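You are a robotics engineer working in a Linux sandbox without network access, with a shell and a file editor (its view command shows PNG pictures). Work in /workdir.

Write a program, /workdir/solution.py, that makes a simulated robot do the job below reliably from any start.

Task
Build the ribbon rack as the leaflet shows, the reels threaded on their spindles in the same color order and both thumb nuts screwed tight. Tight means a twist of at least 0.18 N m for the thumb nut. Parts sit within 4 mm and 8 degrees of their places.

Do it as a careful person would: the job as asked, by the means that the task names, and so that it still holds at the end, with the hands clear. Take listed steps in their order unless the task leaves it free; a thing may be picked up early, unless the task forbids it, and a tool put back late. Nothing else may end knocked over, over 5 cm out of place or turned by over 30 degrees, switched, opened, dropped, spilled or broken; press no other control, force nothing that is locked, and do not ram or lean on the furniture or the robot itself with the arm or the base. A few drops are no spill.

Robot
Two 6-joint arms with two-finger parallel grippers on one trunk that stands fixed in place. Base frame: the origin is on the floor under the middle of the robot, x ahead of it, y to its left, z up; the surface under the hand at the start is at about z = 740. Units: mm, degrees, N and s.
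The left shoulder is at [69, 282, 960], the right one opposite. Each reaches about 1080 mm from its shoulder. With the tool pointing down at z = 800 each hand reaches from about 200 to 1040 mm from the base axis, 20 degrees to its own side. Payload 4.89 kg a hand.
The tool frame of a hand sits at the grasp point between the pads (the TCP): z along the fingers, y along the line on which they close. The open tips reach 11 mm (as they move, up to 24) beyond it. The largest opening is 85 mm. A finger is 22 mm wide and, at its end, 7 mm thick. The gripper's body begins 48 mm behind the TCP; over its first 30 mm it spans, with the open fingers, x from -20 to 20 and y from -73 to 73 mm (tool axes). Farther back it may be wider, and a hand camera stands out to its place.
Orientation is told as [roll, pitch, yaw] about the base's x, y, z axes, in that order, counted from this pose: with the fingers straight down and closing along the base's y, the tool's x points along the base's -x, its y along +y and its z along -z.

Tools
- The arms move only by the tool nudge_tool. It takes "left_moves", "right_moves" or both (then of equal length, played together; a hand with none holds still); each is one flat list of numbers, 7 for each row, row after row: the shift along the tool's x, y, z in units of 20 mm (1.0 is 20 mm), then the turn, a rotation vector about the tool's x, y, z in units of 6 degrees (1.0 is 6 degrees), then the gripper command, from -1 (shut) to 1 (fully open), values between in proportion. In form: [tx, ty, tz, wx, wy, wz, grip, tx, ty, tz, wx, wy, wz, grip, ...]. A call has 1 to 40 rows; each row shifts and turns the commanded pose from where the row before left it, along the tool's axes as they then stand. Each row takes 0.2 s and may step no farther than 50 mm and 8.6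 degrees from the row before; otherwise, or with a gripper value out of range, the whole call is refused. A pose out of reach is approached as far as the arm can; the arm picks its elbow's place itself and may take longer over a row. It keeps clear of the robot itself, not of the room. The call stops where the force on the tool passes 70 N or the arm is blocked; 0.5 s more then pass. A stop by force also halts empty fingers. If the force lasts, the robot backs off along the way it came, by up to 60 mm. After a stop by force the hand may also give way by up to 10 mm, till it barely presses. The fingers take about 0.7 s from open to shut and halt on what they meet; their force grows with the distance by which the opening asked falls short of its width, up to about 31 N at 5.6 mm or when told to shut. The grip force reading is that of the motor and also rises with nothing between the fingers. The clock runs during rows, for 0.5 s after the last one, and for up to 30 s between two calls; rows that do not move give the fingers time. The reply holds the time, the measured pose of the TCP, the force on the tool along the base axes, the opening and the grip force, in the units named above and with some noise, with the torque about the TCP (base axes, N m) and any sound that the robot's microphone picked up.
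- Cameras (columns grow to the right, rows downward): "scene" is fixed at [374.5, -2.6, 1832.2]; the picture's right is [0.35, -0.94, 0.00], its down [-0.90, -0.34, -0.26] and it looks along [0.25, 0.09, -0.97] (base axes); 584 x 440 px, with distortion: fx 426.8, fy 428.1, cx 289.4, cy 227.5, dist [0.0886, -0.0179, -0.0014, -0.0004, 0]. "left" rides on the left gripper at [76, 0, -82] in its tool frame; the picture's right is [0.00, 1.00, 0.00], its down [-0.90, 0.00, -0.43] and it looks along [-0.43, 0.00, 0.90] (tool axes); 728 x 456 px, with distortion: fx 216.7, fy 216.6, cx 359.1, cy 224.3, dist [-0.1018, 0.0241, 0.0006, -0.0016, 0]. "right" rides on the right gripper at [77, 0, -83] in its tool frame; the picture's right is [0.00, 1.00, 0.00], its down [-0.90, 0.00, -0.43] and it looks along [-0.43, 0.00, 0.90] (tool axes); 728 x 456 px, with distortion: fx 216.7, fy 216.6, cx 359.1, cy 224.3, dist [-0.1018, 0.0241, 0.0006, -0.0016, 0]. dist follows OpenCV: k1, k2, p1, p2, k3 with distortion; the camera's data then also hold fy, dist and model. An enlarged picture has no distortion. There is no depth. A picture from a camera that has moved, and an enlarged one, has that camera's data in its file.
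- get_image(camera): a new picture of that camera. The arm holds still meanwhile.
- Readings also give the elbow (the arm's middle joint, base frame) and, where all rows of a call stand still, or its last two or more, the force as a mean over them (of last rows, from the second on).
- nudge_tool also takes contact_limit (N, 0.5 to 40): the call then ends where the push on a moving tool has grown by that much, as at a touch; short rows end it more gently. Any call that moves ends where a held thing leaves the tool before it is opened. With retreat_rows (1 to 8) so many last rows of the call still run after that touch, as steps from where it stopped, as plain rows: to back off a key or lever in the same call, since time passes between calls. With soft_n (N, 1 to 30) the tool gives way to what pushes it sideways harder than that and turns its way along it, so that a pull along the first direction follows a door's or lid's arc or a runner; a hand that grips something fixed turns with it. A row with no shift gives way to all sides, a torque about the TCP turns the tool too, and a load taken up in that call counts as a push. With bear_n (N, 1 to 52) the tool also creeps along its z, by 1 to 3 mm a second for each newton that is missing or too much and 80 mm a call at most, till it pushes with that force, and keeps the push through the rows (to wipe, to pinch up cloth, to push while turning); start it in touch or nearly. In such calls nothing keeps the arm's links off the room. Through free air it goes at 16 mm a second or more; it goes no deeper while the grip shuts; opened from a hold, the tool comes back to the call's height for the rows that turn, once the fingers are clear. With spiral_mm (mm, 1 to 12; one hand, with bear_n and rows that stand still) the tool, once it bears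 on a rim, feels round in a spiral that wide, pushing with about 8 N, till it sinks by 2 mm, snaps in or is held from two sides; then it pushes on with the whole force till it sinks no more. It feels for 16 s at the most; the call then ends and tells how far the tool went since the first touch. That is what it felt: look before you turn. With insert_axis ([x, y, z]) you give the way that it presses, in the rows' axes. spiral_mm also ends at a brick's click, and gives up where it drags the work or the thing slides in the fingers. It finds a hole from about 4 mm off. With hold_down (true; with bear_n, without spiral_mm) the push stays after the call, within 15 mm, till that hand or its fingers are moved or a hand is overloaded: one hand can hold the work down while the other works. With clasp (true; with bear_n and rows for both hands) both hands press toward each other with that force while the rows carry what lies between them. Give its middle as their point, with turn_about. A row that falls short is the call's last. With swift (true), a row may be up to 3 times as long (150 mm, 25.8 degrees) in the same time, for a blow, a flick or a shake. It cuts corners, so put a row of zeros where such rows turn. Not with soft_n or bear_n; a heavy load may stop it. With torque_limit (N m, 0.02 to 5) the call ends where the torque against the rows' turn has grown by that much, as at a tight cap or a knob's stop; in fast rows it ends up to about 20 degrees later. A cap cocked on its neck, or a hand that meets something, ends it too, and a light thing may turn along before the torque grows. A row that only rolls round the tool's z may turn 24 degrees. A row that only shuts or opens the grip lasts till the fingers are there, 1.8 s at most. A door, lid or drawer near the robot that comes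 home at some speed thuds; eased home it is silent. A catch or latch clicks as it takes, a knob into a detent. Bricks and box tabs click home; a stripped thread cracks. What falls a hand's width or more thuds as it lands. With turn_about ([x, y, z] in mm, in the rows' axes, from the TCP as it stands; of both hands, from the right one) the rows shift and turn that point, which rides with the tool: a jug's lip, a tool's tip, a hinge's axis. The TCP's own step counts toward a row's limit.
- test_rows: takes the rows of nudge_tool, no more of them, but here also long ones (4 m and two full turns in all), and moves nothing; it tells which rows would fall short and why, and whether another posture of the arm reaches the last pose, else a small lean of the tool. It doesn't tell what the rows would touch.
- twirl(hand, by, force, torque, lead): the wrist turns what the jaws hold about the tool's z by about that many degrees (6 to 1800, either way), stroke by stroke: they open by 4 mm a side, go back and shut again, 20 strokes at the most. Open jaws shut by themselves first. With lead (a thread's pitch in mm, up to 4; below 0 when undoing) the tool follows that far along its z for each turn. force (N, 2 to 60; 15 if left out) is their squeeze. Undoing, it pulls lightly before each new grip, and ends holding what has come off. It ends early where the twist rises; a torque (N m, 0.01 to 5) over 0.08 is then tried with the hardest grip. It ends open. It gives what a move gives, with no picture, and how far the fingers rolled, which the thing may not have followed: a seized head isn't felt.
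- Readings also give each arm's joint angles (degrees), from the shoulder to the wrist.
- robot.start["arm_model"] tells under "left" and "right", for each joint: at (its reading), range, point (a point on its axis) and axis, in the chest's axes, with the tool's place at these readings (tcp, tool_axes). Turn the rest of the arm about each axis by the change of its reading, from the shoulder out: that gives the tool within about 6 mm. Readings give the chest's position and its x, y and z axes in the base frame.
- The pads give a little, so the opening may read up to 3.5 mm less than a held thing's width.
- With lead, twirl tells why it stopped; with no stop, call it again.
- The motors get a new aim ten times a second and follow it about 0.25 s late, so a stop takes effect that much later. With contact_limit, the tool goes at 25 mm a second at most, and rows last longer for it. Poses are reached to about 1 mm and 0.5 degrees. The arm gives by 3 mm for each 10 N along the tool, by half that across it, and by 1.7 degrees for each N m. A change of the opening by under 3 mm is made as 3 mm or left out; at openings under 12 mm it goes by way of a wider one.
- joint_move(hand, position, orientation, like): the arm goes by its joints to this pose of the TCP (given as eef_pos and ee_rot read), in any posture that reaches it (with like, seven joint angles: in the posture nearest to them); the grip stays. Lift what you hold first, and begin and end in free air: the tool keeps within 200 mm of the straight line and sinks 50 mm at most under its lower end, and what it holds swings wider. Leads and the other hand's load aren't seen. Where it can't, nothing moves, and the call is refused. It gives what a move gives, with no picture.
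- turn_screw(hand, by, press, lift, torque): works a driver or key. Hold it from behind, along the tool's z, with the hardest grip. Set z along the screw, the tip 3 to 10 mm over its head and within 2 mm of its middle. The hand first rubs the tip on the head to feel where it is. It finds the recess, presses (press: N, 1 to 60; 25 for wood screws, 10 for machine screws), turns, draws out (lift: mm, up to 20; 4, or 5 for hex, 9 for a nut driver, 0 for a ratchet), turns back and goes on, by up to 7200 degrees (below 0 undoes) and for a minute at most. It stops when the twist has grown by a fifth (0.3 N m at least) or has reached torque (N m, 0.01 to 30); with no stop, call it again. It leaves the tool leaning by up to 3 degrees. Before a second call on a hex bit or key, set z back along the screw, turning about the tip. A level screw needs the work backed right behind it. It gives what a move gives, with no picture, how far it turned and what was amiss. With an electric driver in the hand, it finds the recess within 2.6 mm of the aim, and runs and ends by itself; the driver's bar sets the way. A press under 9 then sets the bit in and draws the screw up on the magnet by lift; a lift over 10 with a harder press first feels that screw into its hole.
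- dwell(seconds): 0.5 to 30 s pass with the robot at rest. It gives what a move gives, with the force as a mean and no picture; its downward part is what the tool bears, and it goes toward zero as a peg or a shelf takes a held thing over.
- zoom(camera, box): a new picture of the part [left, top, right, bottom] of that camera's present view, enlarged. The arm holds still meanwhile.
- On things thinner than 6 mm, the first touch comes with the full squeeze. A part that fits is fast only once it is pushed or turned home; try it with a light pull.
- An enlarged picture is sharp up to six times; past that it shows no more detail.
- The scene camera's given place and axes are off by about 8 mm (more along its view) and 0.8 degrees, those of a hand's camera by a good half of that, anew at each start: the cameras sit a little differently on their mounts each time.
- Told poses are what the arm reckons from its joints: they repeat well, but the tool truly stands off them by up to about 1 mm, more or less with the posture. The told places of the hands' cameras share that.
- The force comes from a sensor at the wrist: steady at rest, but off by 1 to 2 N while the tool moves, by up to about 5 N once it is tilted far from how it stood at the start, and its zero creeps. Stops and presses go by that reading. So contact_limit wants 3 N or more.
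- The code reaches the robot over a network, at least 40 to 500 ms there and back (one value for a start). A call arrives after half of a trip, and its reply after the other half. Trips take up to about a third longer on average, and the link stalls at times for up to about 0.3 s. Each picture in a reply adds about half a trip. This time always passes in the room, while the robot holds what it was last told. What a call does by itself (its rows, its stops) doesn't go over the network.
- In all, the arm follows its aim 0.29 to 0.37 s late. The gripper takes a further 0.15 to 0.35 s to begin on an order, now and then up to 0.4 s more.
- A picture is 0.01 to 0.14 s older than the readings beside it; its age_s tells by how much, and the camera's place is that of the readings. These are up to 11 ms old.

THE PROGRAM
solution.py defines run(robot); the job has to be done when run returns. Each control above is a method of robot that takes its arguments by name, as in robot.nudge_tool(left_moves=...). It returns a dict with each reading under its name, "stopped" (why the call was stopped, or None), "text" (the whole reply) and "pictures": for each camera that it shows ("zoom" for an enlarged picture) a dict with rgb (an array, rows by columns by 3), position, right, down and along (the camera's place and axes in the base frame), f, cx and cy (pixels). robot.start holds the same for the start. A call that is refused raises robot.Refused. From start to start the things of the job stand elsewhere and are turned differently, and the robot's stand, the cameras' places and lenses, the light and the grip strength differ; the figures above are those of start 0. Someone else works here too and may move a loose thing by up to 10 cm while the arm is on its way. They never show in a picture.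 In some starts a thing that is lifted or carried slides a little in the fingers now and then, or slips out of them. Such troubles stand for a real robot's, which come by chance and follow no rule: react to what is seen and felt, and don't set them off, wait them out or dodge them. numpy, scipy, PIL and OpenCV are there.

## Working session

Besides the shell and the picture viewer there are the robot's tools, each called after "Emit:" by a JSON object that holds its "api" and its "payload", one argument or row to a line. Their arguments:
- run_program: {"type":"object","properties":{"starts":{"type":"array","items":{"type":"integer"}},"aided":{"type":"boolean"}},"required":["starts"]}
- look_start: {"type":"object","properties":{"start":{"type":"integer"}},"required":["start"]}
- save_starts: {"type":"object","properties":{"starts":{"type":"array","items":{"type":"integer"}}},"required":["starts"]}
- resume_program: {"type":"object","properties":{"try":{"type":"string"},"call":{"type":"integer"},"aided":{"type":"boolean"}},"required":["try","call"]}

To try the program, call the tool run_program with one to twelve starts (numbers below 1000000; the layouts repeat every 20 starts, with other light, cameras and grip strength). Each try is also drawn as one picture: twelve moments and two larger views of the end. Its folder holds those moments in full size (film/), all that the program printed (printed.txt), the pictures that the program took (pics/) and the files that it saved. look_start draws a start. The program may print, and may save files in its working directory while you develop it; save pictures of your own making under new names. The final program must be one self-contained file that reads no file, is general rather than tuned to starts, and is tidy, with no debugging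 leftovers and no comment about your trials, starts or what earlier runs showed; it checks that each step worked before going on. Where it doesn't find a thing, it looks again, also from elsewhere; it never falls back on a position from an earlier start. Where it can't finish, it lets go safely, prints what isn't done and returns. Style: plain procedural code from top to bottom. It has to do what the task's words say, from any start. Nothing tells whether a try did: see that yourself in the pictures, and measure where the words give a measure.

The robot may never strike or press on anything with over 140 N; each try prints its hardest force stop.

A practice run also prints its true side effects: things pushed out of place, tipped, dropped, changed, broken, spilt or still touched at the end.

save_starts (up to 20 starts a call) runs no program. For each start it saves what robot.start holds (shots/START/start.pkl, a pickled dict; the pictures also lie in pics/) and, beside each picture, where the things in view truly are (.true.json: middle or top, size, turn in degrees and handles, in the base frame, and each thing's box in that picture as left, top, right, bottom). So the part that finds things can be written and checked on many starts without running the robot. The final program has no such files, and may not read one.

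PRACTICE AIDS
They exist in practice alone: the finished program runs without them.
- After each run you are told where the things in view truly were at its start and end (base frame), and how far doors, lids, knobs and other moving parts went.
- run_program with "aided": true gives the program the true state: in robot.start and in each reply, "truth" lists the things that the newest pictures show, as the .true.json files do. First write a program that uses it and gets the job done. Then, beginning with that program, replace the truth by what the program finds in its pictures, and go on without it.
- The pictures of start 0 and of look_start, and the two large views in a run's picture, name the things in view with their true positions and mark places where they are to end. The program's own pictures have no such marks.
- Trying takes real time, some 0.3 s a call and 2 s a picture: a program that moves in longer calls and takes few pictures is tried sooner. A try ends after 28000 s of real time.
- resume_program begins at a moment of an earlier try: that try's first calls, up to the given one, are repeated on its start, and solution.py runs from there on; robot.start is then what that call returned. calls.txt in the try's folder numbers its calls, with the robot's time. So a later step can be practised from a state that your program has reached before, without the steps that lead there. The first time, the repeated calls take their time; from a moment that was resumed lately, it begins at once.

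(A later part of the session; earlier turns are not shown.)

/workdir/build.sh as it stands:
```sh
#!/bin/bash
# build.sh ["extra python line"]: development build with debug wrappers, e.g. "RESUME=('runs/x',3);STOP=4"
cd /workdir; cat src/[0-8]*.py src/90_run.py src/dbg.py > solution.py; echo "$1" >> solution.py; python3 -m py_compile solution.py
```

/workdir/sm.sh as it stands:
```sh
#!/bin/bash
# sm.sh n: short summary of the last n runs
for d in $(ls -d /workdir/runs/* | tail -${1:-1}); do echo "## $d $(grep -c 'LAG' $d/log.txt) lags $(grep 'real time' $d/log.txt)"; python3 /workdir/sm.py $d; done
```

```bash
cd /workdir && ./build.sh "MAXSET=14;LIMIT=1000" && awk 'length>120' src/[0-9]*.py | wc -l
```

```text
0
```

Emit:
{"api": "run_program", "payload": {
  "starts": [455,355,359,379,343,344,346,351,358,362],
  "aided": true
}}

```text
start 455: the program ran to its end; ended at 1458 s after 593 calls; force stops 0; side effects: none; picture: runs/066_start455/film.png
truly, at the start (base frame, mm): rack base middle [685.0, 50.0, 759.0], turned -90.0 degrees; slotted side middle [725.0, 205.0, 793.0], turned -90.0 degrees; keeper strip middle [586.0, 252.0, 756.0], turned -21.0 degrees; slotted side middle [725.0, 265.0, 793.0], turned -90.0 degrees; keeper strip middle [518.0, 458.0, 756.0], turned 36.0 degrees; spindle middle [715.0, 386.0, 765.0], turned 90.0 degrees; ribbon reel middle [941.0, -221.0, 751.0], turned 129.0 degrees; ribbon reel middle [519.0, -117.0, 759.0], turned 50.0 degrees; ribbon reel middle [645.0, -256.0, 759.0], turned -2.0 degrees; ribbon reel middle [750.0, -95.0, 759.0], turned -76.0 degrees; spindle middle [715.0, 436.0, 765.0], turned 90.0 degrees; ribbon reel middle [550.0, -220.0, 759.0], turned -90.0 degrees; ribbon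 reel middle [712.0, -353.0, 759.0], turned 140.0 degrees; ribbon reel middle [474.0, 105.0, 757.0], turned -103.0 degrees; ribbon reel middle [567.0, -310.0, 759.0], turned 71.0 degrees; guide hoop middle [535.0, 235.0, 774.0], turned -90.0 degrees
truly, at the end (base frame, mm): rack base middle [686.0, 51.0, 759.0], turned -90.0 degrees; slotted side middle [699.0, -18.0, 797.0], turned -90.0 degrees; keeper strip middle [698.0, -19.0, 825.0], turned -89.0 degrees; slotted side middle [700.0, 120.0, 797.0], turned -90.0 degrees; keeper strip middle [699.0, 120.0, 825.0], turned 91.0 degrees; spindle middle [735.0, 51.0, 805.0], turned 179.0 degrees; ribbon reel middle [664.0, 97.0, 803.0], turned 179.0 degrees; ribbon reel middle [664.0, 75.0, 803.0], turned -1.0 degrees; ribbon reel middle [663.0, 25.0, 803.0], turned 0.0 degrees; ribbon reel middle [663.0, 3.0, 803.0], turned 0.0 degrees; spindle middle [663.0, 50.0, 805.0], turned 179.0 degrees; ribbon reel middle [735.0, 98.0, 803.0], turned 179.0 degrees; ribbon reel middle [735.0, 76.0, 803.0], turned 0.0 degrees; ribbon reel middle [735.0, 26.0, 803.0], turned 0.0 degrees; ribbon reel middle [734.0, 4.0, 803.0], turned 180.0 degrees; guide hoop middle [614.0, 50.0, 778.0], turned -90.0 degrees
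The ribbon rack is built.

start 355: the program ran to its end; ended at 1491 s after 578 calls; force stops 0; side effects: none; picture: runs/066_start355/film.png
truly, at the start (base frame, mm): rack base middle [685.0, 50.0, 759.0], turned -90.0 degrees; slotted side middle [725.0, 205.0, 793.0], turned -90.0 degrees; keeper strip middle [586.0, 252.0, 756.0], turned -21.0 degrees; slotted side middle [725.0, 265.0, 793.0], turned -90.0 degrees; keeper strip middle [518.0, 458.0, 756.0], turned 36.0 degrees; spindle middle [715.0, 386.0, 765.0], turned 90.0 degrees; ribbon reel middle [941.0, -221.0, 751.0], turned 129.0 degrees; ribbon reel middle [519.0, -117.0, 759.0], turned 50.0 degrees; ribbon reel middle [645.0, -256.0, 759.0], turned -2.0 degrees; ribbon reel middle [750.0, -95.0, 759.0], turned -76.0 degrees; spindle middle [715.0, 436.0, 765.0], turned 90.0 degrees; ribbon reel middle [550.0, -220.0, 759.0], turned -90.0 degrees; ribbon reel middle [712.0, -353.0, 759.0], turned 140.0 degrees; ribbon reel middle [474.0, 105.0, 757.0], turned -103.0 degrees; ribbon reel middle [567.0, -310.0, 759.0], turned 71.0 degrees; guide hoop middle [535.0, 235.0, 774.0], turned -90.0 degrees
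truly, at the end (base frame, mm): rack base middle [685.0, 50.0, 759.0], turned -90.0 degrees; slotted side middle [699.0, -19.0, 797.0], turned -90.0 degrees; keeper strip middle [698.0, -19.0, 825.0], turned -90.0 degrees; slotted side middle [699.0, 119.0, 797.0], turned -90.0 degrees; keeper strip middle [700.0, 118.0, 825.0], turned 90.0 degrees; spindle middle [735.0, 49.0, 805.0], turned 179.0 degrees; ribbon reel middle [664.0, 97.0, 803.0], turned 179.0 degrees; ribbon reel middle [663.0, 75.0, 803.0], turned -1.0 degrees; ribbon reel middle [663.0, 25.0, 803.0], turned 0.0 degrees; ribbon reel middle [663.0, 3.0, 803.0], turned 0.0 degrees; spindle middle [663.0, 50.0, 805.0], turned 179.0 degrees; ribbon reel middle [736.0, 96.0, 803.0], turned 179.0 degrees; ribbon reel middle [736.0, 74.0, 803.0], turned -1.0 degrees; ribbon reel middle [734.0, 24.0, 803.0], turned 0.0 degrees; ribbon reel middle [735.0, 2.0, 803.0], turned 180.0 degrees; guide hoop middle [612.0, 49.0, 779.0], turned -90.0 degrees
The ribbon rack is built.

start 359: the program ran to its end; ended at 1505 s after 618 calls; force stops 0; side effects: none; picture: runs/066_start359/film.png
truly, at the start (base frame, mm): rack base middle [585.0, -50.0, 759.0], turned -90.0 degrees; slotted side middle [625.0, 105.0, 793.0], turned -90.0 degrees; keeper strip middle [479.0, 389.0, 752.0], turned -9.0 degrees; slotted side middle [625.0, 165.0, 793.0], turned -90.0 degrees; keeper strip middle [511.0, 201.0, 756.0], turned 162.0 degrees; spindle middle [615.0, 286.0, 765.0], turned 90.0 degrees; ribbon reel middle [850.0, -272.0, 751.0], turned 35.0 degrees; ribbon reel middle [456.0, -254.0, 759.0], turned 120.0 degrees; ribbon reel middle [542.0, -448.0, 759.0], turned 127.0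 degrees; ribbon reel middle [646.0, -218.0, 759.0], turned 12.0 degrees; spindle middle [615.0, 336.0, 765.0], turned 90.0 degrees; ribbon reel middle [395.0, -360.0, 759.0], turned 57.0 degrees; ribbon reel middle [653.0, -446.0, 759.0], turned 155.0 degrees; ribbon reel middle [408.0, -114.0, 759.0], turned -137.0 degrees; ribbon reel middle [575.0, -324.0, 759.0], turned -20.0 degrees; guide hoop middle [435.0, 135.0, 774.0], turned -90.0 degrees
truly, at the end (base frame, mm): rack base middle [585.0, -50.0, 759.0], turned -90.0 degrees; slotted side middle [599.0, -119.0, 797.0], turned -90.0 degrees; keeper strip middle [598.0, 19.0, 825.0], turned -89.0 degrees; slotted side middle [599.0, 19.0, 797.0], turned -90.0 degrees; keeper strip middle [598.0, -119.0, 825.0], turned 90.0 degrees; spindle middle [635.0, -52.0, 805.0], turned -180.0 degrees; ribbon reel middle [563.0, -3.0, 803.0], turned 0.0 degrees; ribbon reel middle [563.0, -25.0, 803.0], turned 0.0 degrees; ribbon reel middle [563.0, -75.0, 803.0], turned 180.0 degrees; ribbon reel middle [563.0, -97.0, 803.0], turned 180.0 degrees; spindle middle [563.0, -50.0, 805.0], turned 180.0 degrees; ribbon reel middle [635.0, -5.0, 803.0], turned 0.0 degrees; ribbon reel middle [635.0, -27.0, 803.0], turned 0.0 degrees; ribbon reel middle [634.0, -77.0, 803.0], turned 0.0 degrees; ribbon reel middle [635.0, -99.0, 803.0], turned 0.0 degrees; guide hoop middle [512.0, -49.0, 778.0], turned -90.0 degrees
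The ribbon rack is built.

start 379: the program ran to its end; ended at 1696 s after 624 calls; force stops 0; side effects: none; picture: runs/066_start379/film.png
truly, at the start (base frame, mm): rack base middle [585.0, -50.0, 759.0], turned -90.0 degrees; slotted side middle [625.0, 105.0, 793.0], turned -90.0 degrees; keeper strip middle [479.0, 389.0, 752.0], turned -9.0 degrees; slotted side middle [625.0, 165.0, 793.0], turned -90.0 degrees; keeper strip middle [511.0, 201.0, 756.0], turned 162.0 degrees; spindle middle [615.0, 286.0, 765.0], turned 90.0 degrees; ribbon reel middle [850.0, -272.0, 751.0], turned 35.0 degrees; ribbon reel middle [456.0, -254.0, 759.0], turned 120.0 degrees; ribbon reel middle [542.0, -448.0, 759.0], turned 127.0 degrees; ribbon reel middle [646.0, -218.0, 759.0], turned 12.0 degrees; spindle middle [615.0, 336.0, 765.0], turned 90.0 degrees; ribbon reel middle [395.0, -360.0, 759.0], turned 57.0 degrees; ribbon reel middle [653.0, -446.0, 759.0], turned 155.0 degrees; ribbon reel middle [408.0, -114.0, 759.0], turned -137.0 degrees; ribbon reel middle [575.0, -324.0, 759.0], turned -20.0 degrees; guide hoop middle [435.0, 135.0, 774.0], turned -90.0 degrees
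truly, at the end (base frame, mm): rack base middle [585.0, -50.0, 759.0], turned -90.0 degrees; slotted side middle [598.0, -119.0, 797.0], turned -90.0 degrees; keeper strip middle [599.0, 18.0, 825.0], turned -90.0 degrees; slotted side middle [598.0, 19.0, 797.0], turned -90.0 degrees; keeper strip middle [598.0, -120.0, 825.0], turned 91.0 degrees; spindle middle [634.0, -49.0, 805.0], turned 179.0 degrees; ribbon reel middle [563.0, -3.0, 803.0], turned 0.0 degrees; ribbon reel middle [563.0, -25.0, 803.0], turned 0.0 degrees; ribbon reel middle [563.0, -75.0, 803.0], turned 180.0 degrees; ribbon reel middle [563.0, -97.0, 803.0], turned 180.0 degrees; spindle middle [563.0, -50.0, 805.0], turned 180.0 degrees; ribbon reel middle [635.0, -2.0, 803.0], turned 0.0 degrees; ribbon reel middle [634.0, -24.0, 803.0], turned -1.0 degrees; ribbon reel middle [634.0, -74.0, 803.0], turned -1.0 degrees; ribbon reel middle [634.0, -96.0, 803.0], turned -1.0 degrees; guide hoop middle [513.0, -50.0, 778.0], turned -90.0 degrees
The ribbon rack is built.

start 343: the program ran to its end; ended at 1769 s after 605 calls; force stops 0; side effects: none; picture: runs/066_start343/film.png
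truly, at the start (base frame, mm): rack base middle [785.0, -100.0, 759.0], turned -90.0 degrees; slotted side middle [825.0, 55.0, 793.0], turned -90.0 degrees; keeper strip middle [563.0, 238.0, 748.0], turned 8.0 degrees; slotted side middle [825.0, 115.0, 793.0], turned -90.0 degrees; keeper strip middle [720.0, 94.0, 756.0], turned -154.0 degrees; spindle middle [815.0, 236.0, 765.0], turned 90.0 degrees; ribbon reel middle [973.0, -362.0, 751.0], turned -146.0 degrees; ribbon reel middle [616.0, -70.0, 759.0], turned -24.0 degrees; ribbon reel middle [749.0, -371.0, 759.0], turned 31.0 degrees; ribbon reel middle [871.0, -251.0, 759.0], turned 104.0 degrees; spindle middle [815.0, 286.0, 765.0], turned 90.0 degrees; ribbon reel middle [574.0, -407.0, 757.0], turned -71.0 degrees; ribbon reel middle [670.0, -523.0, 759.0], turned 122.0 degrees; ribbon reel middle [746.0, -244.0, 759.0], turned 12.0 degrees; ribbon reel middle [799.0, -539.0, 757.0], turned 101.0 degrees; guide hoop middle [635.0, 85.0, 774.0], turned -90.0 degrees
truly, at the end (base frame, mm): rack base middle [785.0, -99.0, 759.0], turned -90.0 degrees; slotted side middle [798.0, -168.0, 797.0], turned -90.0 degrees; keeper strip middle [798.0, -31.0, 825.0], turned -90.0 degrees; slotted side middle [798.0, -30.0, 797.0], turned -90.0 degrees; keeper strip middle [798.0, -168.0, 825.0], turned 90.0 degrees; spindle middle [834.0, -101.0, 805.0], turned 180.0 degrees; ribbon reel middle [763.0, -53.0, 803.0], turned 180.0 degrees; ribbon reel middle [762.0, -75.0, 803.0], turned 180.0 degrees; ribbon reel middle [762.0, -125.0, 803.0], turned 180.0 degrees; ribbon reel middle [762.0, -147.0, 803.0], turned 180.0 degrees; spindle middle [762.0, -100.0, 805.0], turned 180.0 degrees; ribbon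 reel middle [835.0, -54.0, 803.0], turned 180.0 degrees; ribbon reel middle [834.0, -76.0, 803.0], turned 0.0 degrees; ribbon reel middle [834.0, -126.0, 803.0], turned 180.0 degrees; ribbon reel middle [834.0, -148.0, 803.0], turned 180.0 degrees; guide hoop middle [714.0, -100.0, 779.0], turned -90.0 degrees
The ribbon rack is built.

start 344: the program ran to its end; ended at 1501 s after 596 calls; force stops 0; side effects: none; picture: runs/066_start344/film.png
truly, at the start (base frame, mm): rack base middle [585.0, -100.0, 759.0], turned -90.0 degrees; slotted side middle [625.0, 55.0, 793.0], turned -90.0 degrees; keeper strip middle [419.0, 290.0, 756.0], turned -13.0 degrees; slotted side middle [625.0, 115.0, 793.0], turned -90.0 degrees; keeper strip middle [492.0, 201.0, 756.0], turned 171.0 degrees; spindle middle [615.0, 236.0, 765.0], turned 90.0 degrees; ribbon reel middle [728.0, -371.0, 757.0], turned 143.0 degrees; ribbon reel middle [428.0, -143.0, 759.0], turned 110.0 degrees; ribbon reel middle [421.0, -455.0, 759.0], turned 160.0 degrees; ribbon reel middle [640.0, -310.0, 759.0], turned 1.0 degrees; spindle middle [615.0, 286.0, 765.0], turned 90.0 degrees; ribbon reel middle [551.0, -509.0, 759.0], turned -179.0 degrees; ribbon reel middle [660.0, -523.0, 759.0], turned -8.0 degrees; ribbon reel middle [550.0, -280.0, 759.0], turned -90.0 degrees; ribbon reel middle [556.0, -412.0, 759.0], turned -141.0 degrees; guide hoop middle [435.0, 85.0, 774.0], turned -90.0 degrees
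truly, at the end (base frame, mm): rack base middle [586.0, -100.0, 759.0], turned -90.0 degrees; slotted side middle [600.0, -169.0, 797.0], turned -90.0 degrees; keeper strip middle [600.0, -30.0, 825.0], turned -89.0 degrees; slotted side middle [600.0, -31.0, 797.0], turned -90.0 degrees; keeper strip middle [599.0, -169.0, 825.0], turned -90.0 degrees; spindle middle [636.0, -98.0, 805.0], turned 180.0 degrees; ribbon reel middle [564.0, -51.0, 803.0], turned 0.0 degrees; ribbon reel middle [564.0, -73.0, 803.0], turned 0.0 degrees; ribbon reel middle [564.0, -123.0, 803.0], turned 0.0 degrees; ribbon reel middle [564.0, -145.0, 803.0], turned 0.0 degrees; spindle middle [564.0, -98.0, 805.0], turned 180.0 degrees; ribbon reel middle [636.0, -51.0, 803.0], turned 180.0 degrees; ribbon reel middle [635.0, -73.0, 803.0], turned 0.0 degrees; ribbon reel middle [636.0, -123.0, 803.0], turned 0.0 degrees; ribbon reel middle [635.0, -145.0, 803.0], turned 0.0 degrees; guide hoop middle [513.0, -100.0, 778.0], turned -90.0 degrees
The ribbon rack is built.

start 346: the program ran to its end; ended at 1597 s after 601 calls; force stops 0; side effects: none; picture: runs/066_start346/film.png
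truly, at the start (base frame, mm): rack base middle [635.0, 0.0, 759.0], turned -90.0 degrees; slotted side middle [675.0, 155.0, 793.0], turned -90.0 degrees; keeper strip middle [669.0, 429.0, 756.0], turned -80.0 degrees; slotted side middle [675.0, 215.0, 793.0], turned -90.0 degrees; keeper strip middle [438.0, 238.0, 756.0], turned -167.0 degrees; spindle middle [665.0, 336.0, 765.0], turned 90.0 degrees; ribbon reel middle [752.0, -279.0, 759.0], turned 60.0 degrees; ribbon reel middle [425.0, -112.0, 757.0], turned 55.0 degrees; ribbon reel middle [519.0, -380.0, 759.0], turned 159.0 degrees; ribbon reel middle [732.0, -195.0, 759.0], turned -90.0 degrees; spindle middle [665.0, 386.0, 765.0], turned 90.0 degrees; ribbon reel middle [607.0, -350.0, 759.0], turned -71.0 degrees; ribbon reel middle [485.0, -202.0, 759.0], turned 72.0 degrees; ribbon reel middle [583.0, -158.0, 759.0], turned 14.0 degrees; ribbon reel middle [605.0, -258.0, 759.0], turned -75.0 degrees; guide hoop middle [485.0, 185.0, 774.0], turned -90.0 degrees
truly, at the end (base frame, mm): rack base middle [635.0, 0.0, 759.0], turned -90.0 degrees; slotted side middle [649.0, -69.0, 797.0], turned -90.0 degrees; keeper strip middle [650.0, -70.0, 825.0], turned -91.0 degrees; slotted side middle [648.0, 69.0, 797.0], turned -89.0 degrees; keeper strip middle [647.0, 70.0, 825.0], turned -89.0 degrees; spindle middle [685.0, 1.0, 805.0], turned -180.0 degrees; ribbon reel middle [613.0, 48.0, 803.0], turned 0.0 degrees; ribbon reel middle [613.0, 26.0, 803.0], turned 0.0 degrees; ribbon reel middle [613.0, -25.0, 803.0], turned -180.0 degrees; ribbon reel middle [613.0, -47.0, 803.0], turned 0.0 degrees; spindle middle [613.0, 0.0, 805.0], turned -180.0 degrees; ribbon reel middle [685.0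, 48.0, 803.0], turned -180.0 degrees; ribbon reel middle [685.0, 26.0, 803.0], turned 0.0 degrees; ribbon reel middle [685.0, -24.0, 803.0], turned 0.0 degrees; ribbon reel middle [685.0, -46.0, 803.0], turned 0.0 degrees; guide hoop middle [564.0, 0.0, 779.0], turned -90.0 degrees
The ribbon rack is built.

start 351: the program ran to its end; ended at 1421 s after 571 calls; force stops 0; side effects: none; picture: runs/066_start351/film.png
truly, at the start (base frame, mm): rack base middle [735.0, 0.0, 759.0], turned -90.0 degrees; slotted side middle [775.0, 155.0, 793.0], turned -90.0 degrees; keeper strip middle [575.0, 345.0, 756.0], turned 0.0 degrees; slotted side middle [775.0, 215.0, 793.0], turned -90.0 degrees; keeper strip middle [630.0, 345.0, 756.0], turned 0.0 degrees; spindle middle [765.0, 336.0, 765.0], turned 90.0 degrees; ribbon reel middle [896.0, -261.0, 751.0], turned -59.0 degrees; ribbon reel middle [553.0, -192.0, 759.0], turned 167.0 degrees; ribbon reel middle [597.0, -369.0, 759.0], turned 15.0 degrees; ribbon reel middle [786.0, -264.0, 759.0], turned -162.0 degrees; spindle middle [765.0, 386.0, 765.0], turned 90.0 degrees; ribbon reel middle [590.0, -65.0, 759.0], turned -156.0 degrees; ribbon reel middle [664.0, -283.0, 759.0], turned 30.0 degrees; ribbon reel middle [723.0, -165.0, 759.0], turned -5.0 degrees; ribbon reel middle [698.0, -395.0, 759.0], turned -34.0 degrees; guide hoop middle [585.0, 185.0, 774.0], turned -90.0 degrees
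truly, at the end (base frame, mm): rack base middle [736.0, 0.0, 759.0], turned -90.0 degrees; slotted side middle [749.0, -69.0, 797.0], turned -90.0 degrees; keeper strip middle [750.0, 68.0, 825.0], turned -90.0 degrees; slotted side middle [750.0, 69.0, 797.0], turned -90.0 degrees; keeper strip middle [750.0, -69.0, 825.0], turned -91.0 degrees; spindle middle [786.0, -1.0, 805.0], turned 180.0 degrees; ribbon reel middle [714.0, 48.0, 803.0], turned -180.0 degrees; ribbon reel middle [714.0, 26.0, 803.0], turned 0.0 degrees; ribbon reel middle [714.0, -24.0, 803.0], turned -180.0 degrees; ribbon reel middle [714.0, -46.0, 803.0], turned 0.0 degrees; spindle middle [714.0, 1.0, 805.0], turned -180.0 degrees; ribbon reel middle [786.0, 46.0, 803.0], turned 180.0 degrees; ribbon reel middle [786.0, 24.0, 803.0], turned 0.0 degrees; ribbon reel middle [786.0, -26.0, 803.0], turned 0.0 degrees; ribbon reel middle [786.0, -48.0, 803.0], turned 0.0 degrees; guide hoop middle [663.0, 0.0, 778.0], turned -90.0 degrees
The ribbon rack is built.

start 358: the program ran to its end; ended at 1367 s after 564 calls; force stops 0; side effects: none; picture: runs/066_start358/film.png
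truly, at the start (base frame, mm): rack base middle [585.0, 50.0, 759.0], turned -90.0 degrees; slotted side middle [625.0, 205.0, 793.0], turned -90.0 degrees; keeper strip middle [415.0, 431.0, 756.0], turned 128.0 degrees; slotted side middle [625.0, 265.0, 793.0], turned -90.0 degrees; keeper strip middle [574.0, 470.0, 756.0], turned 90.0 degrees; spindle middle [615.0, 386.0, 765.0], turned 90.0 degrees; ribbon reel middle [678.0, -224.0, 759.0], turned 12.0 degrees; ribbon reel middle [375.0, -11.0, 757.0], turned -144.0 degrees; ribbon reel middle [576.0, -208.0, 759.0], turned 92.0 degrees; ribbon reel middle [651.0, -103.0, 759.0], turned 151.0 degrees; spindle middle [615.0, 436.0, 765.0], turned 90.0 degrees; ribbon reel middle [425.0, -180.0, 759.0], turned 4.0 degrees; ribbon reel middle [462.0, -370.0, 759.0], turned 147.0 degrees; ribbon reel middle [550.0, -130.0, 759.0], turned -90.0 degrees; ribbon reel middle [680.0, -361.0, 759.0], turned -159.0 degrees; guide hoop middle [435.0, 235.0, 774.0], turned -90.0 degrees
truly, at the end (base frame, mm): rack base middle [585.0, 50.0, 759.0], turned -90.0 degrees; slotted side middle [598.0, -19.0, 797.0], turned -90.0 degrees; keeper strip middle [597.0, 119.0, 825.0], turned 90.0 degrees; slotted side middle [598.0, 119.0, 797.0], turned -90.0 degrees; keeper strip middle [597.0, -18.0, 825.0], turned 90.0 degrees; spindle middle [634.0, 50.0, 805.0], turned 180.0 degrees; ribbon reel middle [561.0, 98.0, 803.0], turned 0.0 degrees; ribbon reel middle [561.0, 76.0, 803.0], turned 180.0 degrees; ribbon reel middle [561.0, 26.0, 803.0], turned 180.0 degrees; ribbon reel middle [561.0, 4.0, 803.0], turned 180.0 degrees; spindle middle [561.0, 51.0, 805.0], turned 180.0 degrees; ribbon reel middle [634.0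, 97.0, 803.0], turned 180.0 degrees; ribbon reel middle [634.0, 75.0, 803.0], turned 0.0 degrees; ribbon reel middle [633.0, 25.0, 803.0], turned 0.0 degrees; ribbon reel middle [633.0, 3.0, 803.0], turned 0.0 degrees; guide hoop middle [512.0, 50.0, 778.0], turned -90.0 degrees
The ribbon rack is built.

start 362: the program ran to its end; ended at 1976 s after 660 calls; force stops 0; side effects: none; picture: runs/066_start362/film.png
truly, at the start (base frame, mm): rack base middle [735.0, -50.0, 759.0], turned -90.0 degrees; slotted side middle [775.0, 105.0, 793.0], turned -90.0 degrees; keeper strip middle [637.0, 147.0, 756.0], turned 2.0 degrees; slotted side middle [775.0, 165.0, 793.0], turned -90.0 degrees; keeper strip middle [628.0, 351.0, 756.0], turned -153.0 degrees; spindle middle [765.0, 286.0, 765.0], turned 90.0 degrees; ribbon reel middle [864.0, -315.0, 759.0], turned -178.0 degrees; ribbon reel middle [586.0, -187.0, 759.0], turned -32.0 degrees; ribbon reel middle [628.0, -286.0, 759.0], turned 51.0 degrees; ribbon reel middle [800.0, -230.0, 759.0], turned -90.0 degrees; spindle middle [765.0, 336.0, 765.0], turned 90.0 degrees; ribbon reel middle [571.0, -395.0, 759.0], turned 42.0 degrees; ribbon reel middle [781.0, -377.0, 759.0], turned -47.0 degrees; ribbon reel middle [715.0, -204.0, 759.0], turned -80.0 degrees; ribbon reel middle [735.0, -492.0, 757.0], turned 12.0 degrees; guide hoop middle [585.0, 135.0, 774.0], turned -90.0 degrees
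truly, at the end (base frame, mm): rack base middle [735.0, -50.0, 759.0], turned -90.0 degrees; slotted side middle [748.0, 19.0, 797.0], turned -90.0 degrees; keeper strip middle [749.0, -118.0, 825.0], turned -89.0 degrees; slotted side middle [749.0, -119.0, 797.0], turned -90.0 degrees; keeper strip middle [749.0, 19.0, 825.0], turned -89.0 degrees; spindle middle [785.0, -49.0, 805.0], turned 180.0 degrees; ribbon reel middle [713.0, -3.0, 803.0], turned -180.0 degrees; ribbon reel middle [713.0, -25.0, 803.0], turned -180.0 degrees; ribbon reel middle [713.0, -75.0, 803.0], turned -180.0 degrees; ribbon reel middle [713.0, -97.0, 803.0], turned 0.0 degrees; spindle middle [713.0, -50.0, 805.0], turned -180.0 degrees; ribbon reel middle [785.0, -2.0, 803.0], turned 0.0 degrees; ribbon reel middle [785.0, -24.0, 803.0], turned 180.0 degrees; ribbon reel middle [785.0, -74.0, 803.0], turned 0.0 degrees; ribbon reel middle [785.0, -96.0, 803.0], turned 0.0 degrees; guide hoop middle [663.0, -49.0, 778.0], turned -90.0 degrees
The ribbon rack is built.
```

```bash
cd /workdir && ./sm.sh 10 | cut -c1-700; for d in runs/066_*; do echo $d; grep -E 'sight_fixture|NEARFIX|RAISED' $d/log.txt | cut -c1-100 | tr '\n' ';' | cut -c1-900; echo; done
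```

```text
## /workdir/runs/066_start343 24 lags [605 1769s] real time 1498.5459468364716
0:are  | 42:side h0.82  | 68:side h1.02  | 98:spindle 102:ex(spindle@8 0.81 []) 242:held(spindle 0.68 TE0.5) h-0.43  | 250:spindle 389:held(spindle 0.74 TE0.6) h-0.36  | 399:keeper h0.54  | 430:keeper S*4 468:hand_over h1.5  | 492:nut h0.14 tw920 tw900 tw106T  | 534:nut h0.06 tw920 tw900 tw106T  | 571:hoop h0.81
## /workdir/runs/066_start344 15 lags [596 1501s] real time 1412.7555553913116
0:are  | 42:side h0.3  | 68:side h0.66  | 95:spindle <<201 the reel is no longer where it was>> 218:None(reel/black@556,-413,770) h-0.32  | 271:spindle h0.08  | 423:keeper h-0.37  | 454:keeper h-0.02  | 482:nut h0.05 tw920 tw900 tw82T  | 521:nut h-0.12 tw920 tw900 tw106T  | 562:hoop h0.26
## /workdir/runs/066_start346 8 lags [601 1596s] real time 1470.9891502857208
0:are  | 42:side h0.34  | 71:side h0.63  | 98:spindle <<115 the reel is no longer where it was>> 122:None(reel/purple@486,-201,770) h0.04  | 266:spindle h-0.43  | 417:keeper h-0.61  | 445:keeper 457:base0.84 h-0.39  | 475:nut h0.03 tw920 tw900 tw259T  | 512:nut (thud) <<524 the nut right hand>> 531:None(nut@506,-10,762) h-0.04 tw920 tw900 tw275T  | 570:hoop h0.08
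## /workdir/runs/066_start351 8 lags [571 1421s] real time 1316.4718239307404
0:are  | 42:side h0.25  | 67:side h0.45  | 96:spindle h-0.42  | 250:spindle 389:held(spindle 0.61 TE2.3) 391:held(spindle 0.56 TE0.5) h-0.62  | 401:keeper h-0.14  | 431:keeper h-0.38  | 463:nut h0.23 tw920 tw900 tw102T  | 500:nut h0.55 tw920 tw900 tw102T  | 539:hoop 561:held(hoop 1.0 TE5.2) 563:held(hoop 1.0 TE4.7) h-1.84
## /workdir/runs/066_start355 17 lags [578 1491s] real time 1287.9584987163544
0:are  | 42:side h0.89  | 69:side h-0.1  | 96:spindle h-1.35  | 246:spindle 386:held(spindle 0.59 TE0.8) 388:held(spindle 0.65 TE1.0) h-1.55  | 396:keeper h1.02  | 430:keeper h1.54  | 462:nut h-0.03 tw920 tw900 tw123T  | 502:nut h0.43 tw920 tw900 tw207T  | 546:hoop h-2.04
## /workdir/runs/066_start358 8 lags [564 1367s] real time 1293.457189321518
0:are  | 44:side h0.68  | 69:side h0.28  | 98:spindle 239:held(spindle 0.71 TE1.4) 241:held(spindle 0.74 TE1.3) h1.1  | 249:spindle h-0.14  | 400:keeper 404:room-0.2 h0.22  | 428:keeper h-0.64  | 456:nut h0.01 tw920 tw900 tw106T  | 493:nut h-0.3 tw920 tw900 tw81T  | 530:hoop h-0.11
## /workdir/runs/066_start359 6 lags [618 1505s] real time 1354.007644891739
0:are  | 42:side h0.61  | 72:side h0.01  | 97:spindle h-1.16  | 251:spindle h0.27  | 406:keeper h-0.04  | 433:keeper h-0.16  | 461:nut h3.87 tw920 tw900 tw82T  | 502:nut S*7 522:None(nut@377,-193,740) 536:put_down 536:lay_flat <<542 the nut is no longer where it was>> 550:None(nut@449,-241,762) h0.17 tw920 tw900 tw82T  | 587:hoop h0.38
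## /workdir/runs/066_start362 11 lags [660 1976s] real time 1756.2605085372925
0:are  | 42:side h0.47  | 70:side h0.5  | 93:spindle h0.84  | 240:spindle h0.31  | 387:keeper h-0.57  | 421:keeper h-0.08  | 450:nut <<459 the fingers met something on the way to the nut>> h4.97 <<486 the nut does not sink onto the stud>> h0.4 tw920 tw900 tw106T  | 520:nut S*15 560:None(nut@972,367,760) 564:ex(nut@965,3 0.75 []) <<566 the nut is no longer where it was>> 574:None(nut@971,-202,760) 588:put_down 588:lay_flat h-0.22 tw920 tw900 tw106T  | 627:hoop h0.54
## /workdir/runs/066_start379 15 lags [624 1695s] real time 1612.2056889533997
0:are  | 42:side h0.03  | 68:side h0.38  | 93:spindle h-0.15  | 245:spindle <<262 the reel is no longer where it was>> 269:None(reel/orange@456,-255,770) h-0.23  | 412:keeper h-0.37  | 447:keeper h-0.58  | 475:nut h0.73 tw920 tw900 tw247T  | 518:nut S*7 538:None(nut@376,-193,740) 554:put_down 554:lay_flat h-0.33 tw920 tw900 tw128T  | 593:hoop h0.08
## /workdir/runs/066_start455 21 lags [593 1458s] real time 1459.6516172885895
0:are  | 42:side h0.69  | 67:side h-0.02  | 90:spindle <<200 the reel right hand>> h-0.94  | 266:spindle h-1.42  | 425:keeper h0.84  | 455:keeper h19.53 sp18.6  | 482:nut h0.45 tw920 tw900 tw105T  | 525:nut h0.26 tw920 tw900 tw87T  | 565:hoop h0.26
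runs/066_start343
[16 47s] sight_fixture tub 0.89 [ 304. -478.   35.];[16 47s] sight_fixture leaflet 0.93 [180.  23. -19.];[291 715s] NEARFIX right 26.2 [ 184. -266.   34.];[293 722s] NEARFIX right 20.0 [ 183. -267.   19.];[294 725s] NEARFIX right 15.6 [ 183. -267.   -5.];[295 727s] NEARFIX right 25.8 [ 183. -267.   -5.];[296 730s] NEARFIX right 28.1 [ 183. -267.   25.];

runs/066_start344
[16 42s] sight_fixture tub 0.89 [ 311. -482.   32.];[16 42s] sight_fixture leaflet 0.87 [207. -76. -18.];[308 646s] NEARFIX right 28.4 [ 221. -212.  112.];[310 649s] NEARFIX right 29.3 [ 221. -281.  115.];[312 652s] NEARFIX right 28.7 [ 159. -273.   38.];[314 656s] NEARFIX right 22.6 [ 154. -274.   21.];[315 658s] NEARFIX right 16.2 [ 149. -274.   -2.];[316 660s] NEARFIX right 18.8 [ 149. -274.   -2.];[317 662s] NEARFIX right 20.5 [ 149. -274.   28.];

runs/066_start346
[16 43s] sight_fixture leaflet 0.92 [213.  38. -20.];[16 43s] sight_fixture tub 0.86 [ 313. -482.   32.];[307 659s] NEARFIX right 28.6 [ 198. -184.  169.];[309 662s] RAISED right 45;[309 662s] NEARFIX right 23.2 [ 193. -280.  113.];[369 786s] NEARFIX right 28.4 [ 172. -185.  113.];[374 795s] NEARFIX right 28.2 [ 102. -195.    3.];[375 797s] NEARFIX right 28.2 [ 102. -195.    3.];[376 800s] NEARFIX right 29.5 [ 102. -195.   33.];

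runs/066_start351
[16 40s] sight_fixture tub 0.86 [ 303. -479.   35.];[16 40s] sight_fixture leaflet 0.94 [215.  62. -17.];[290 582s] NEARFIX right 23.9 [ 209. -264.  115.];[294 590s] NEARFIX right 27.6 [ 164. -262.   18.];[295 592s] NEARFIX right 22.4 [ 164. -262.   -6.];[296 594s] NEARFIX right 28.9 [ 164. -262.   -6.];

runs/066_start355
[16 42s] sight_fixture tub 0.8 [ 306. -479.   37.];[16 42s] sight_fixture leaflet 0.92 [185.  62. -18.];[282 597s] NEARFIX right 27.0 [ 228. -182.  218.];[284 602s] NEARFIX right 26.3 [ 228. -182.  218.];[286 603s] RAISED right 135;[288 608s] NEARFIX right 24.4 [ 254. -276.   35.];[290 614s] NEARFIX right 21.7 [ 252. -277.   21.];[291 616s] NEARFIX right 17.0 [ 252. -277.   -3.];[292 618s] NEARFIX right 23.2 [ 252. -277.   -3.];[293 620s] NEARFIX right 23.8 [ 252. -277.   27.];[295 623s] NEARFIX right 29.5 [-116. -130.  144.];

runs/066_start358
[16 39s] sight_fixture leaflet 0.88 [ 159. -102.  -19.];[16 39s] sight_fixture tub 0.7 [ 311. -482.   31.];[18 45s] sight_fixture tub 0.91 [ 310. -482.   31.];[195 391s] NEARFIX right 28.2 [ 174. -344.  139.];[197 394s] NEARFIX right 27.9 [ 172. -422.  114.];[288 566s] NEARFIX right 29.7 [ 169. -269.  114.];

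runs/066_start359
[16 39s] sight_fixture tub 0.93 [ 309. -482.   30.];[16 39s] sight_fixture leaflet 0.95 [200.  46. -19.];[289 554s] NEARFIX right 29.1 [ 287. -119.  215.];[291 559s] NEARFIX right 27.9 [ 287. -119.  215.];[293 560s] NEARFIX right 15.9 [ 319. -227.  183.];[295 562s] NEARFIX right 17.6 [ 269. -227.   34.];[297 567s] NEARFIX right 21.3 [ 269. -226.   18.];[298 568s] NEARFIX right 21.3 [ 269. -226.   -6.];[299 570s] NEARFIX right 24.5 [ 269. -226.   -6.];[300 572s] NEARFIX right 24.5 [ 269. -226.   24.];

runs/066_start362
[16 46s] sight_fixture leaflet 0.89 [238. -50. -18.];[16 46s] sight_fixture tub 0.86 [ 301. -473.   37.];[283 694s] NEARFIX right 22.8 [ 134. -267.    4.];[284 696s] NEARFIX right 22.8 [ 134. -267.    4.];[285 698s] NEARFIX right 24.4 [ 134. -267.   34.];[569 1600s] NEARFIX right 26.5 [ 245. -233.  208.];[571 1605s] NEARFIX right 26.1 [ 247. -156.  168.];

runs/066_start379
[16 43s] sight_fixture leaflet 0.91 [199.  45. -19.];[16 43s] sight_fixture tub 0.93 [ 310. -481.   32.];[296 646s] NEARFIX right 28.4 [ 286. -129.  206.];[298 650s] NEARFIX right 17.5 [ 316. -228.  172.];[300 654s] NEARFIX right 25.8 [ 316. -228.  172.];[302 656s] NEARFIX right 18.0 [ 269. -226.   35.];[304 660s] NEARFIX right 22.2 [ 268. -226.   20.];[305 663s] NEARFIX right 22.2 [ 268. -226.   -4.];[306 665s] NEARFIX right 24.8 [ 268. -226.   -4.];[307 667s] NEARFIX right 25.0 [ 268. -226.   26.];

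runs/066_start455
[16 40s] sight_fixture tub 0.9 [ 307. -479.   35.];[16 40s] sight_fixture leaflet 0.96 [186.  64. -20.];[302 614s] NEARFIX right 27.6 [ 228. -175.  218.];[304 618s] RAISED right 135;[308 625s] NEARFIX right 26.3 [ 252. -268.   35.];[310 632s] NEARFIX right 20.4 [ 250. -268.   20.];[311 634s] NEARFIX right 18.2 [ 250. -268.   -4.];
```

```bash
cd /workdir && awk '/=== step 7/,/=== step 9/' runs/066_start362/log.txt | grep -v -E 'LAG|find_base|true reels' | cut -c1-230 | head -90; grep prepare runs/066_start362/log.txt | cut -c1-1200
```

```text
[450 1082s] === step 7 fit_nut ('right',)
[455 1096s] examine right nut@528,76,762 t0 0.66 -> ('nut@523,72,756 t32 0.79', 0.9, 'TE', '[0.5 0.5 0.4]')
[455 1096s] choose_grip 24 [  0.    -0.    15.09   0.    -0.   120.  ] room 8
[459 1110s]   call nudge_tool right {'contact_limit': 6} [515.0, 65.3, 770.8] F [-1.0, 2.4, 1.4] M [-0.28, -0.01, -0.18] gap 34.7 | stopped in row 5 (right hand): touch; the commanded pose now lies on the row's line, as far along 
[459 1110s] SETBACK the fingers met something on the way to the nut
[466 1122s] examine right nut@523,72,756 t32 0.69 -> ('nut@522,72,755 t33 0.83', 0.89, 'TE', '[ 0.1  0.7 -0.4]')
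[466 1122s] choose_grip 24 [-0.    0.   15.09  0.   -0.    0.  ] room 8
[470 1136s]   call nudge_tool right {'contact_limit': 6} [516.4, 65.5, 772.5] F [-1.1, 2.4, 0.8] M [-0.27, -0.06, -0.22] gap 34.7 | 
[472 1140s] pick right nut@522,72,755 t33 0.73 [522.07  72.46 755.45  18.88 -26.53   1.93] gap 26.0 share 1.0
[478 1152s] sight_part stud [ 0.82 -0.11  0.   -0.    0.   -0.  ] 0.92
[481 1157s] measure_held right nut [ -1.95  -0.08 -18.46   0.09  -0.13   0.01] 0.94 TE [-0.1  0.5  0.5]
[483 1161s] measure_held right nut [ -1.83  -0.12 -18.7    0.08  -0.11   0.01] 0.93 TE [0.6 0.6 1.1]
[483 1161s] line_up right err [0.4  0.22 0.07] [ 0.2  -0.06  0.01]
[483 1161s] line_up
[484 1164s]   call nudge_tool right {'contact_limit': 4} [751.7, -117.9, 876.7] F [-0.2, 0.6, 0.6] M [-0.05, -0.07, 0.02] gap 26.0 | stopped in row 6 (right hand): touch; the commanded pose now lies on the row's line, as far along
[484 1164s] lower high 4.97
[485 1168s]   call nudge_tool right {'bear_n': 3} [747.5, -116.9, 877.0] F [-0.8, 1.1, 3.3] M [-0.11, -0.02, 0.02] gap 26.0 | 
[486 1168s] measure_held right nut [ -2.4   -1.   -18.78   0.03  -0.06   0.03] 0.94 TE [ 1.1 -0.4  0.2]
[486 1168s] SETBACK the nut does not sink onto the stud
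[492 1182s] measure_held right nut [ -1.98   0.32 -20.73  -0.18  -1.33  -0.03] 0.97 TE [ 0.4  0.7 -0.5]
[499 1198s] sight_part stud [ 1.08 -0.03  0.   -0.03  0.   -0.  ] 0.89
[502 1204s] measure_held right nut [ -1.36   0.02 -19.77  -0.2   -1.33  -0.03] 0.96 TE [0.8 0.6 0.2]
[502 1204s] line_up right err [0.1  0.18 0.3 ] [ 0.28 -0.26  0.04]
[502 1204s] line_up
[503 1208s]   call nudge_tool right {'contact_limit': 4} [751.7, -117.6, 873.0] F [0.0, 1.6, 0.4] M [-0.1, -0.01, 0.04] gap 25.5 | stopped in row 10 (right hand): touch; the commanded pose now lies on the row's line, as far along 
[503 1208s] lower high 0.4
[504 1212s]   call nudge_tool right {'bear_n': 3} [748.4, -117.1, 870.2] F [-0.5, -0.1, -0.3] M [-0.17, 0.04, -0.04] gap 25.3 | 
[505 1220s]   call nudge_tool right {'bear_n': 3} [749.0, -119.4, 869.3] F [-1.5, 0.7, 2.3] M [-0.13, -0.09, 0.02] gap 25.3 | 
[508 1287s]   call twirl right {'hand': 'right', 'by': 1800, 'torque': 0.25, 'lead': 1.0} [748.8, -119.6, 859.9] F [-0.4, 1.2, 0.2] M [-0.14, -0.05, 0.02] gap 38.0 | fingers rolled: 920.0 / strokes: 6
[510 1352s]   call twirl right {'hand': 'right', 'by': 1800, 'torque': 0.25, 'lead': 1.0} [749.0, -119.4, 862.3] F [-0.2, 0.9, -0.2] M [-0.08, -0.02, 0.03] gap 38.4 | fingers rolled: 900.0 / strokes: 6
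[512 1379s]   call twirl right {'hand': 'right', 'by': 1800, 'torque': 0.25, 'lead': 1.0} [749.8, -119.2, 863.6] F [-0.4, 0.9, 0.0] M [-0.08, -0.04, 0.03] gap 38.9 | fingers rolled: 106.0 / strokes: 3 / stopped: the twist at the w
[520 1392s] sight_part nut [-0.37  0.63 -0.94  0.3   0.66  0.  ] 0.92 TE [ 1.6  0.6 -0.9]
[520 1392s] === step 8 fit_nut ('left',)
[522 1397s] survey right (-90, -400) ['nut@528,-259,755 t87 0.57']
[524 1404s] survey right (-90, -200) ['nut@528,-259,755 t87 0.57']
[529 1425s] survey left (-90, 0) ['nut@518,-251,760 t90 0.67', 'nut@583,205,753 t90 0.57']
[531 1438s] survey left (-90, 200) ['nut@518,-251,760 t90 0.67', 'nut@583,205,753 t90 0.57', 'nut@842,-158,836 t40 0.52']
[533 1450s] survey left (-90, 400) ['nut@518,-251,760 t90 0.67', 'nut@583,205,753 t90 0.57', 'nut@586,165,759 t96 0.54', 'nut@842,-158,836 t40 0.52']
[535 1457s] survey right (-200, -400) ['nut@518,-251,760 t90 0.67', 'nut@583,205,753 t90 0.57', 'nut@586,165,759 t96 0.54', 'nut@842,-158,836 t40 0.52']
[537 1464s] survey right (-200, -200) ['nut@518,-251,760 t90 0.67', 'nut@583,205,753 t90 0.57', 'nut@586,165,759 t96 0.54', 'nut@842,-158,836 t40 0.52']
[540 1480s] survey left (-200, 0) ['nut@518,-251,760 t90 0.67', 'nut@583,205,753 t90 0.57', 'nut@588,103,753 t90 0.57', 'nut@586,165,759 t96 0.54', 'nut@842,-158,836 t40 0.52']
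[542 1492s] survey left (-200, 200) ['nut@518,-251,760 t90 0.67', 'nut@583,205,753 t90 0.57', 'nut@588,103,753 t90 0.57', 'nut@586,165,759 t96 0.54', 'nut@842,-158,836 t40 0.52']
[544 1503s] survey left (-200, 400) ['nut@518,-251,760 t90 0.67', 'nut@583,205,753 t90 0.57', 'nut@588,103,753 t90 0.57', 'nut@586,165,759 t96 0.54', 'nut@842,-158,836 t40 0.52']
[546 1512s] survey right (110, -400) ['nut@518,-251,760 t90 0.67', 'nut@583,205,753 t90 0.57', 'nut@588,103,753 t90 0.57', 'nut@586,165,759 t96 0.54', 'nut@842,-158,836 t40 0.52']
[548 1520s] survey right (110, -200) ['nut@518,-251,760 t90 0.67', 'nut@975,-240,758 t97 0.60', 'nut@583,205,753 t90 0.57', 'nut@588,103,753 t90 0.57', 'nut@586,165,759 t96 0.54', 'nut@842,-158,836 t40 0.52']
[551 1538s] survey left (110, 0) ['nut@971,-202,760 t90 0.70', 'nut@518,-251,760 t90 0.67', 'nut@975,-240,758 t97 0.60', 'nut@583,205,753 t90 0.57', 'nut@588,103,753 t90 0.57', 'nut@586,165,759 t96 0.54', 'nut@967,-215,772 t99 0.5
[553 1550s] survey left (110, 200) ['nut@971,-202,760 t90 0.70', 'nut@518,-251,760 t90 0.67', 'nut@1011,-7,760 t49 0.62', 'nut@975,-240,758 t97 0.60', 'nut@583,205,753 t90 0.57', 'nut@588,103,753 t90 0.57', 'nut@925,424,756 t43 0.
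[555 1562s] survey left (110, 400) ['nut@972,367,760 t28 0.73', 'nut@971,-202,760 t90 0.70', 'nut@518,-251,760 t90 0.67', 'nut@1011,-7,760 t49 0.62', 'nut@975,-240,758 t97 0.60', 'nut@583,205,753 t90 0.57', 'nut@588,103,753 t90 0.
[560 1572s] examine left nut@972,367,760 t28 0.73 -> None
[564 1586s] examine left nut@965,366,776 t20 0.73 -> ('nut@965,367,778 t17 0.71', 0.75)
[564 1586s] choose_grip 24 [-0.    0.   15.09  0.   -0.    0.  ] room 8
[566 1594s] SETBACK the nut is no longer where it was
[569 1600s] NEARFIX right 26.5 [ 245. -233.  208.]
[571 1605s] NEARFIX right 26.1 [ 247. -156.  168.]
[574 1608s] examine right nut@971,-202,760 t90 0.70 -> None
[578 1624s] examine right nut@518,-251,760 t90 0.67 -> ('nut@516,-257,753 t90 0.86', 0.94, 'TE', '[-225.4 -138.5  -87.4]')
[578 1624s] choose_grip 30 [ -0.    16.84   5.48 -50.54  50.54  79.33] room 8
[582 1638s]   call nudge_tool right {'contact_limit': 6} [510.1, -258.0, 769.1] F [-0.4, 1.3, 0.6] M [-0.16, -0.04, -0.07] gap 34.7 | 
[584 1642s] pick right nut@516,-257,753 t90 0.76 [ 515.63 -257.11  752.6    67.88  -71.48  -71.44] gap 25.3 share 0.93
[586 1655s]   call nudge_tool right {'contact_limit': 5} [604.6, -240.6, 775.0] F [0.7, 0.3, 1.2] M [0.06, 0.06, 0.08] gap 25.3 | stopped in row 30 (right hand): touch; the commanded pose now lies on the row's line, as far along a
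[588 1659s] put_down right
[588 1659s] lay_flat right
[592 1666s] examine right nut@593,-239,764 t25 1.00 -> ('nut@598,-240,762 t0 0.97', 1.0, 'TE', '[-149.6 -120.9  -85.3]')
[592 1666s] choose_grip 24 [-0.    0.   15.09  0.   -0.    0.  ] room 8
[596 1675s]   call nudge_tool right {'contact_limit': 6} [598.3, -239.4, 777.0] F [-0.5, 1.0, 0.2] M [-0.11, -0.06, 0.02] gap 35.2 | 
[598 1679s] pick right nut@598,-240,762 t0 0.87 [ 598.4  -239.88  761.7     0.04   -0.01    0.  ] gap 25.3 share 0.89
[604 1691s] sight_part stud [ 0.26  0.26 -0.    0.02  0.    0.  ] 0.94
[607 1696s] measure_held right nut [  0.66  -0.29 -14.81   0.12  -0.09  -0.05] 0.98
[609 1700s] measure_held right nut [  0.59  -0.79 -15.05   0.1   -0.    -0.06] 0.96
[609 1700s] line_up right err [-0.06 -0.51  0.68] [-0.08 -0.05  0.39]
[609 1700s] line_up
[610 1704s]   call nudge_tool right {'contact_limit': 4} [749.7, 19.7, 867.8] F [0.0, 1.2, 0.5] M [-0.08, 0.0, 0.03] gap 25.3 | stopped in row 10 (right hand): touch; the commanded pose now lies on the row's line, as far along as 
[610 1704s] lower high -0.22
[611 1708s]   call nudge_tool right {'bear_n': 3} [751.2, 18.0, 865.1] F [-0.1, 0.2, 2.5] M [-0.12, -0.01, -0.34] gap 25.5 | 
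[612 1716s]   call nudge_tool right {'bear_n': 3} [750.5, 19.7, 864.4] F [-2.8, 2.2, 2.0] M [-0.09, -0.13, 0.03] gap 25.3 | 
[615 1783s]   call twirl right {'hand': 'right', 'by': 1800, 'torque': 0.25, 'lead': 1.0} [748.6, 19.7, 862.8] F [-0.4, 1.0, 0.0] M [-0.11, -0.06, 0.01] gap 38.4 | fingers rolled: 920.0 / strokes: 6
[617 1848s]   call twirl right {'hand': 'right', 'by': 1800, 'torque': 0.25, 'lead': 1.0} [748.3, 19.4, 862.1] F [-0.2, 0.7, -0.2] M [-0.09, -0.04, 0.02] gap 38.4 | fingers rolled: 900.0 / strokes: 6
[619 1875s]   call twirl right {'hand': 'right', 'by': 1800, 'torque': 0.25, 'lead': 1.0} [748.9, 19.0, 864.2] F [-0.2, 1.1, -0.2] M [-0.13, -0.03, 0.01] gap 38.9 | fingers rolled: 106.0 / strokes: 3 / stopped: the twist at the wr
[627 1888s] sight_part nut [-1.3  -0.05  0.64 -0.47  0.8   0.  ] 0.97
[627 1888s] === step 9 fit_hoop ()
[0 0s] === step 0 prepare ()
[42 133s] prepare keeper@636,147,763 t0 0.95 keeper@628,351,763 t0 0.91 hoop@585,136,798 t0 0.85 reel/yellow@628,-285,770 t0 0.84 spindle@765,286,765 t0 0.83 reel/purple@780,-376,770 t0 0.81 reel/orange@585,-186,770 t0 0.79 reel/blue@570,-394,770 t0 0.78 spindle@768,336,757 t0 0.77 side@775,165,820 t0 0.77 side@775,105,819 t0 0.76 reel/pink@716,-206,769 t0 0.74 reel/green@799,-231,770 t0 0.72 reel/red@865,-314,766 t8 0.71 reel/black@735,-495,769 t0 0.69 nut@528,76,762 t0 0.66
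```

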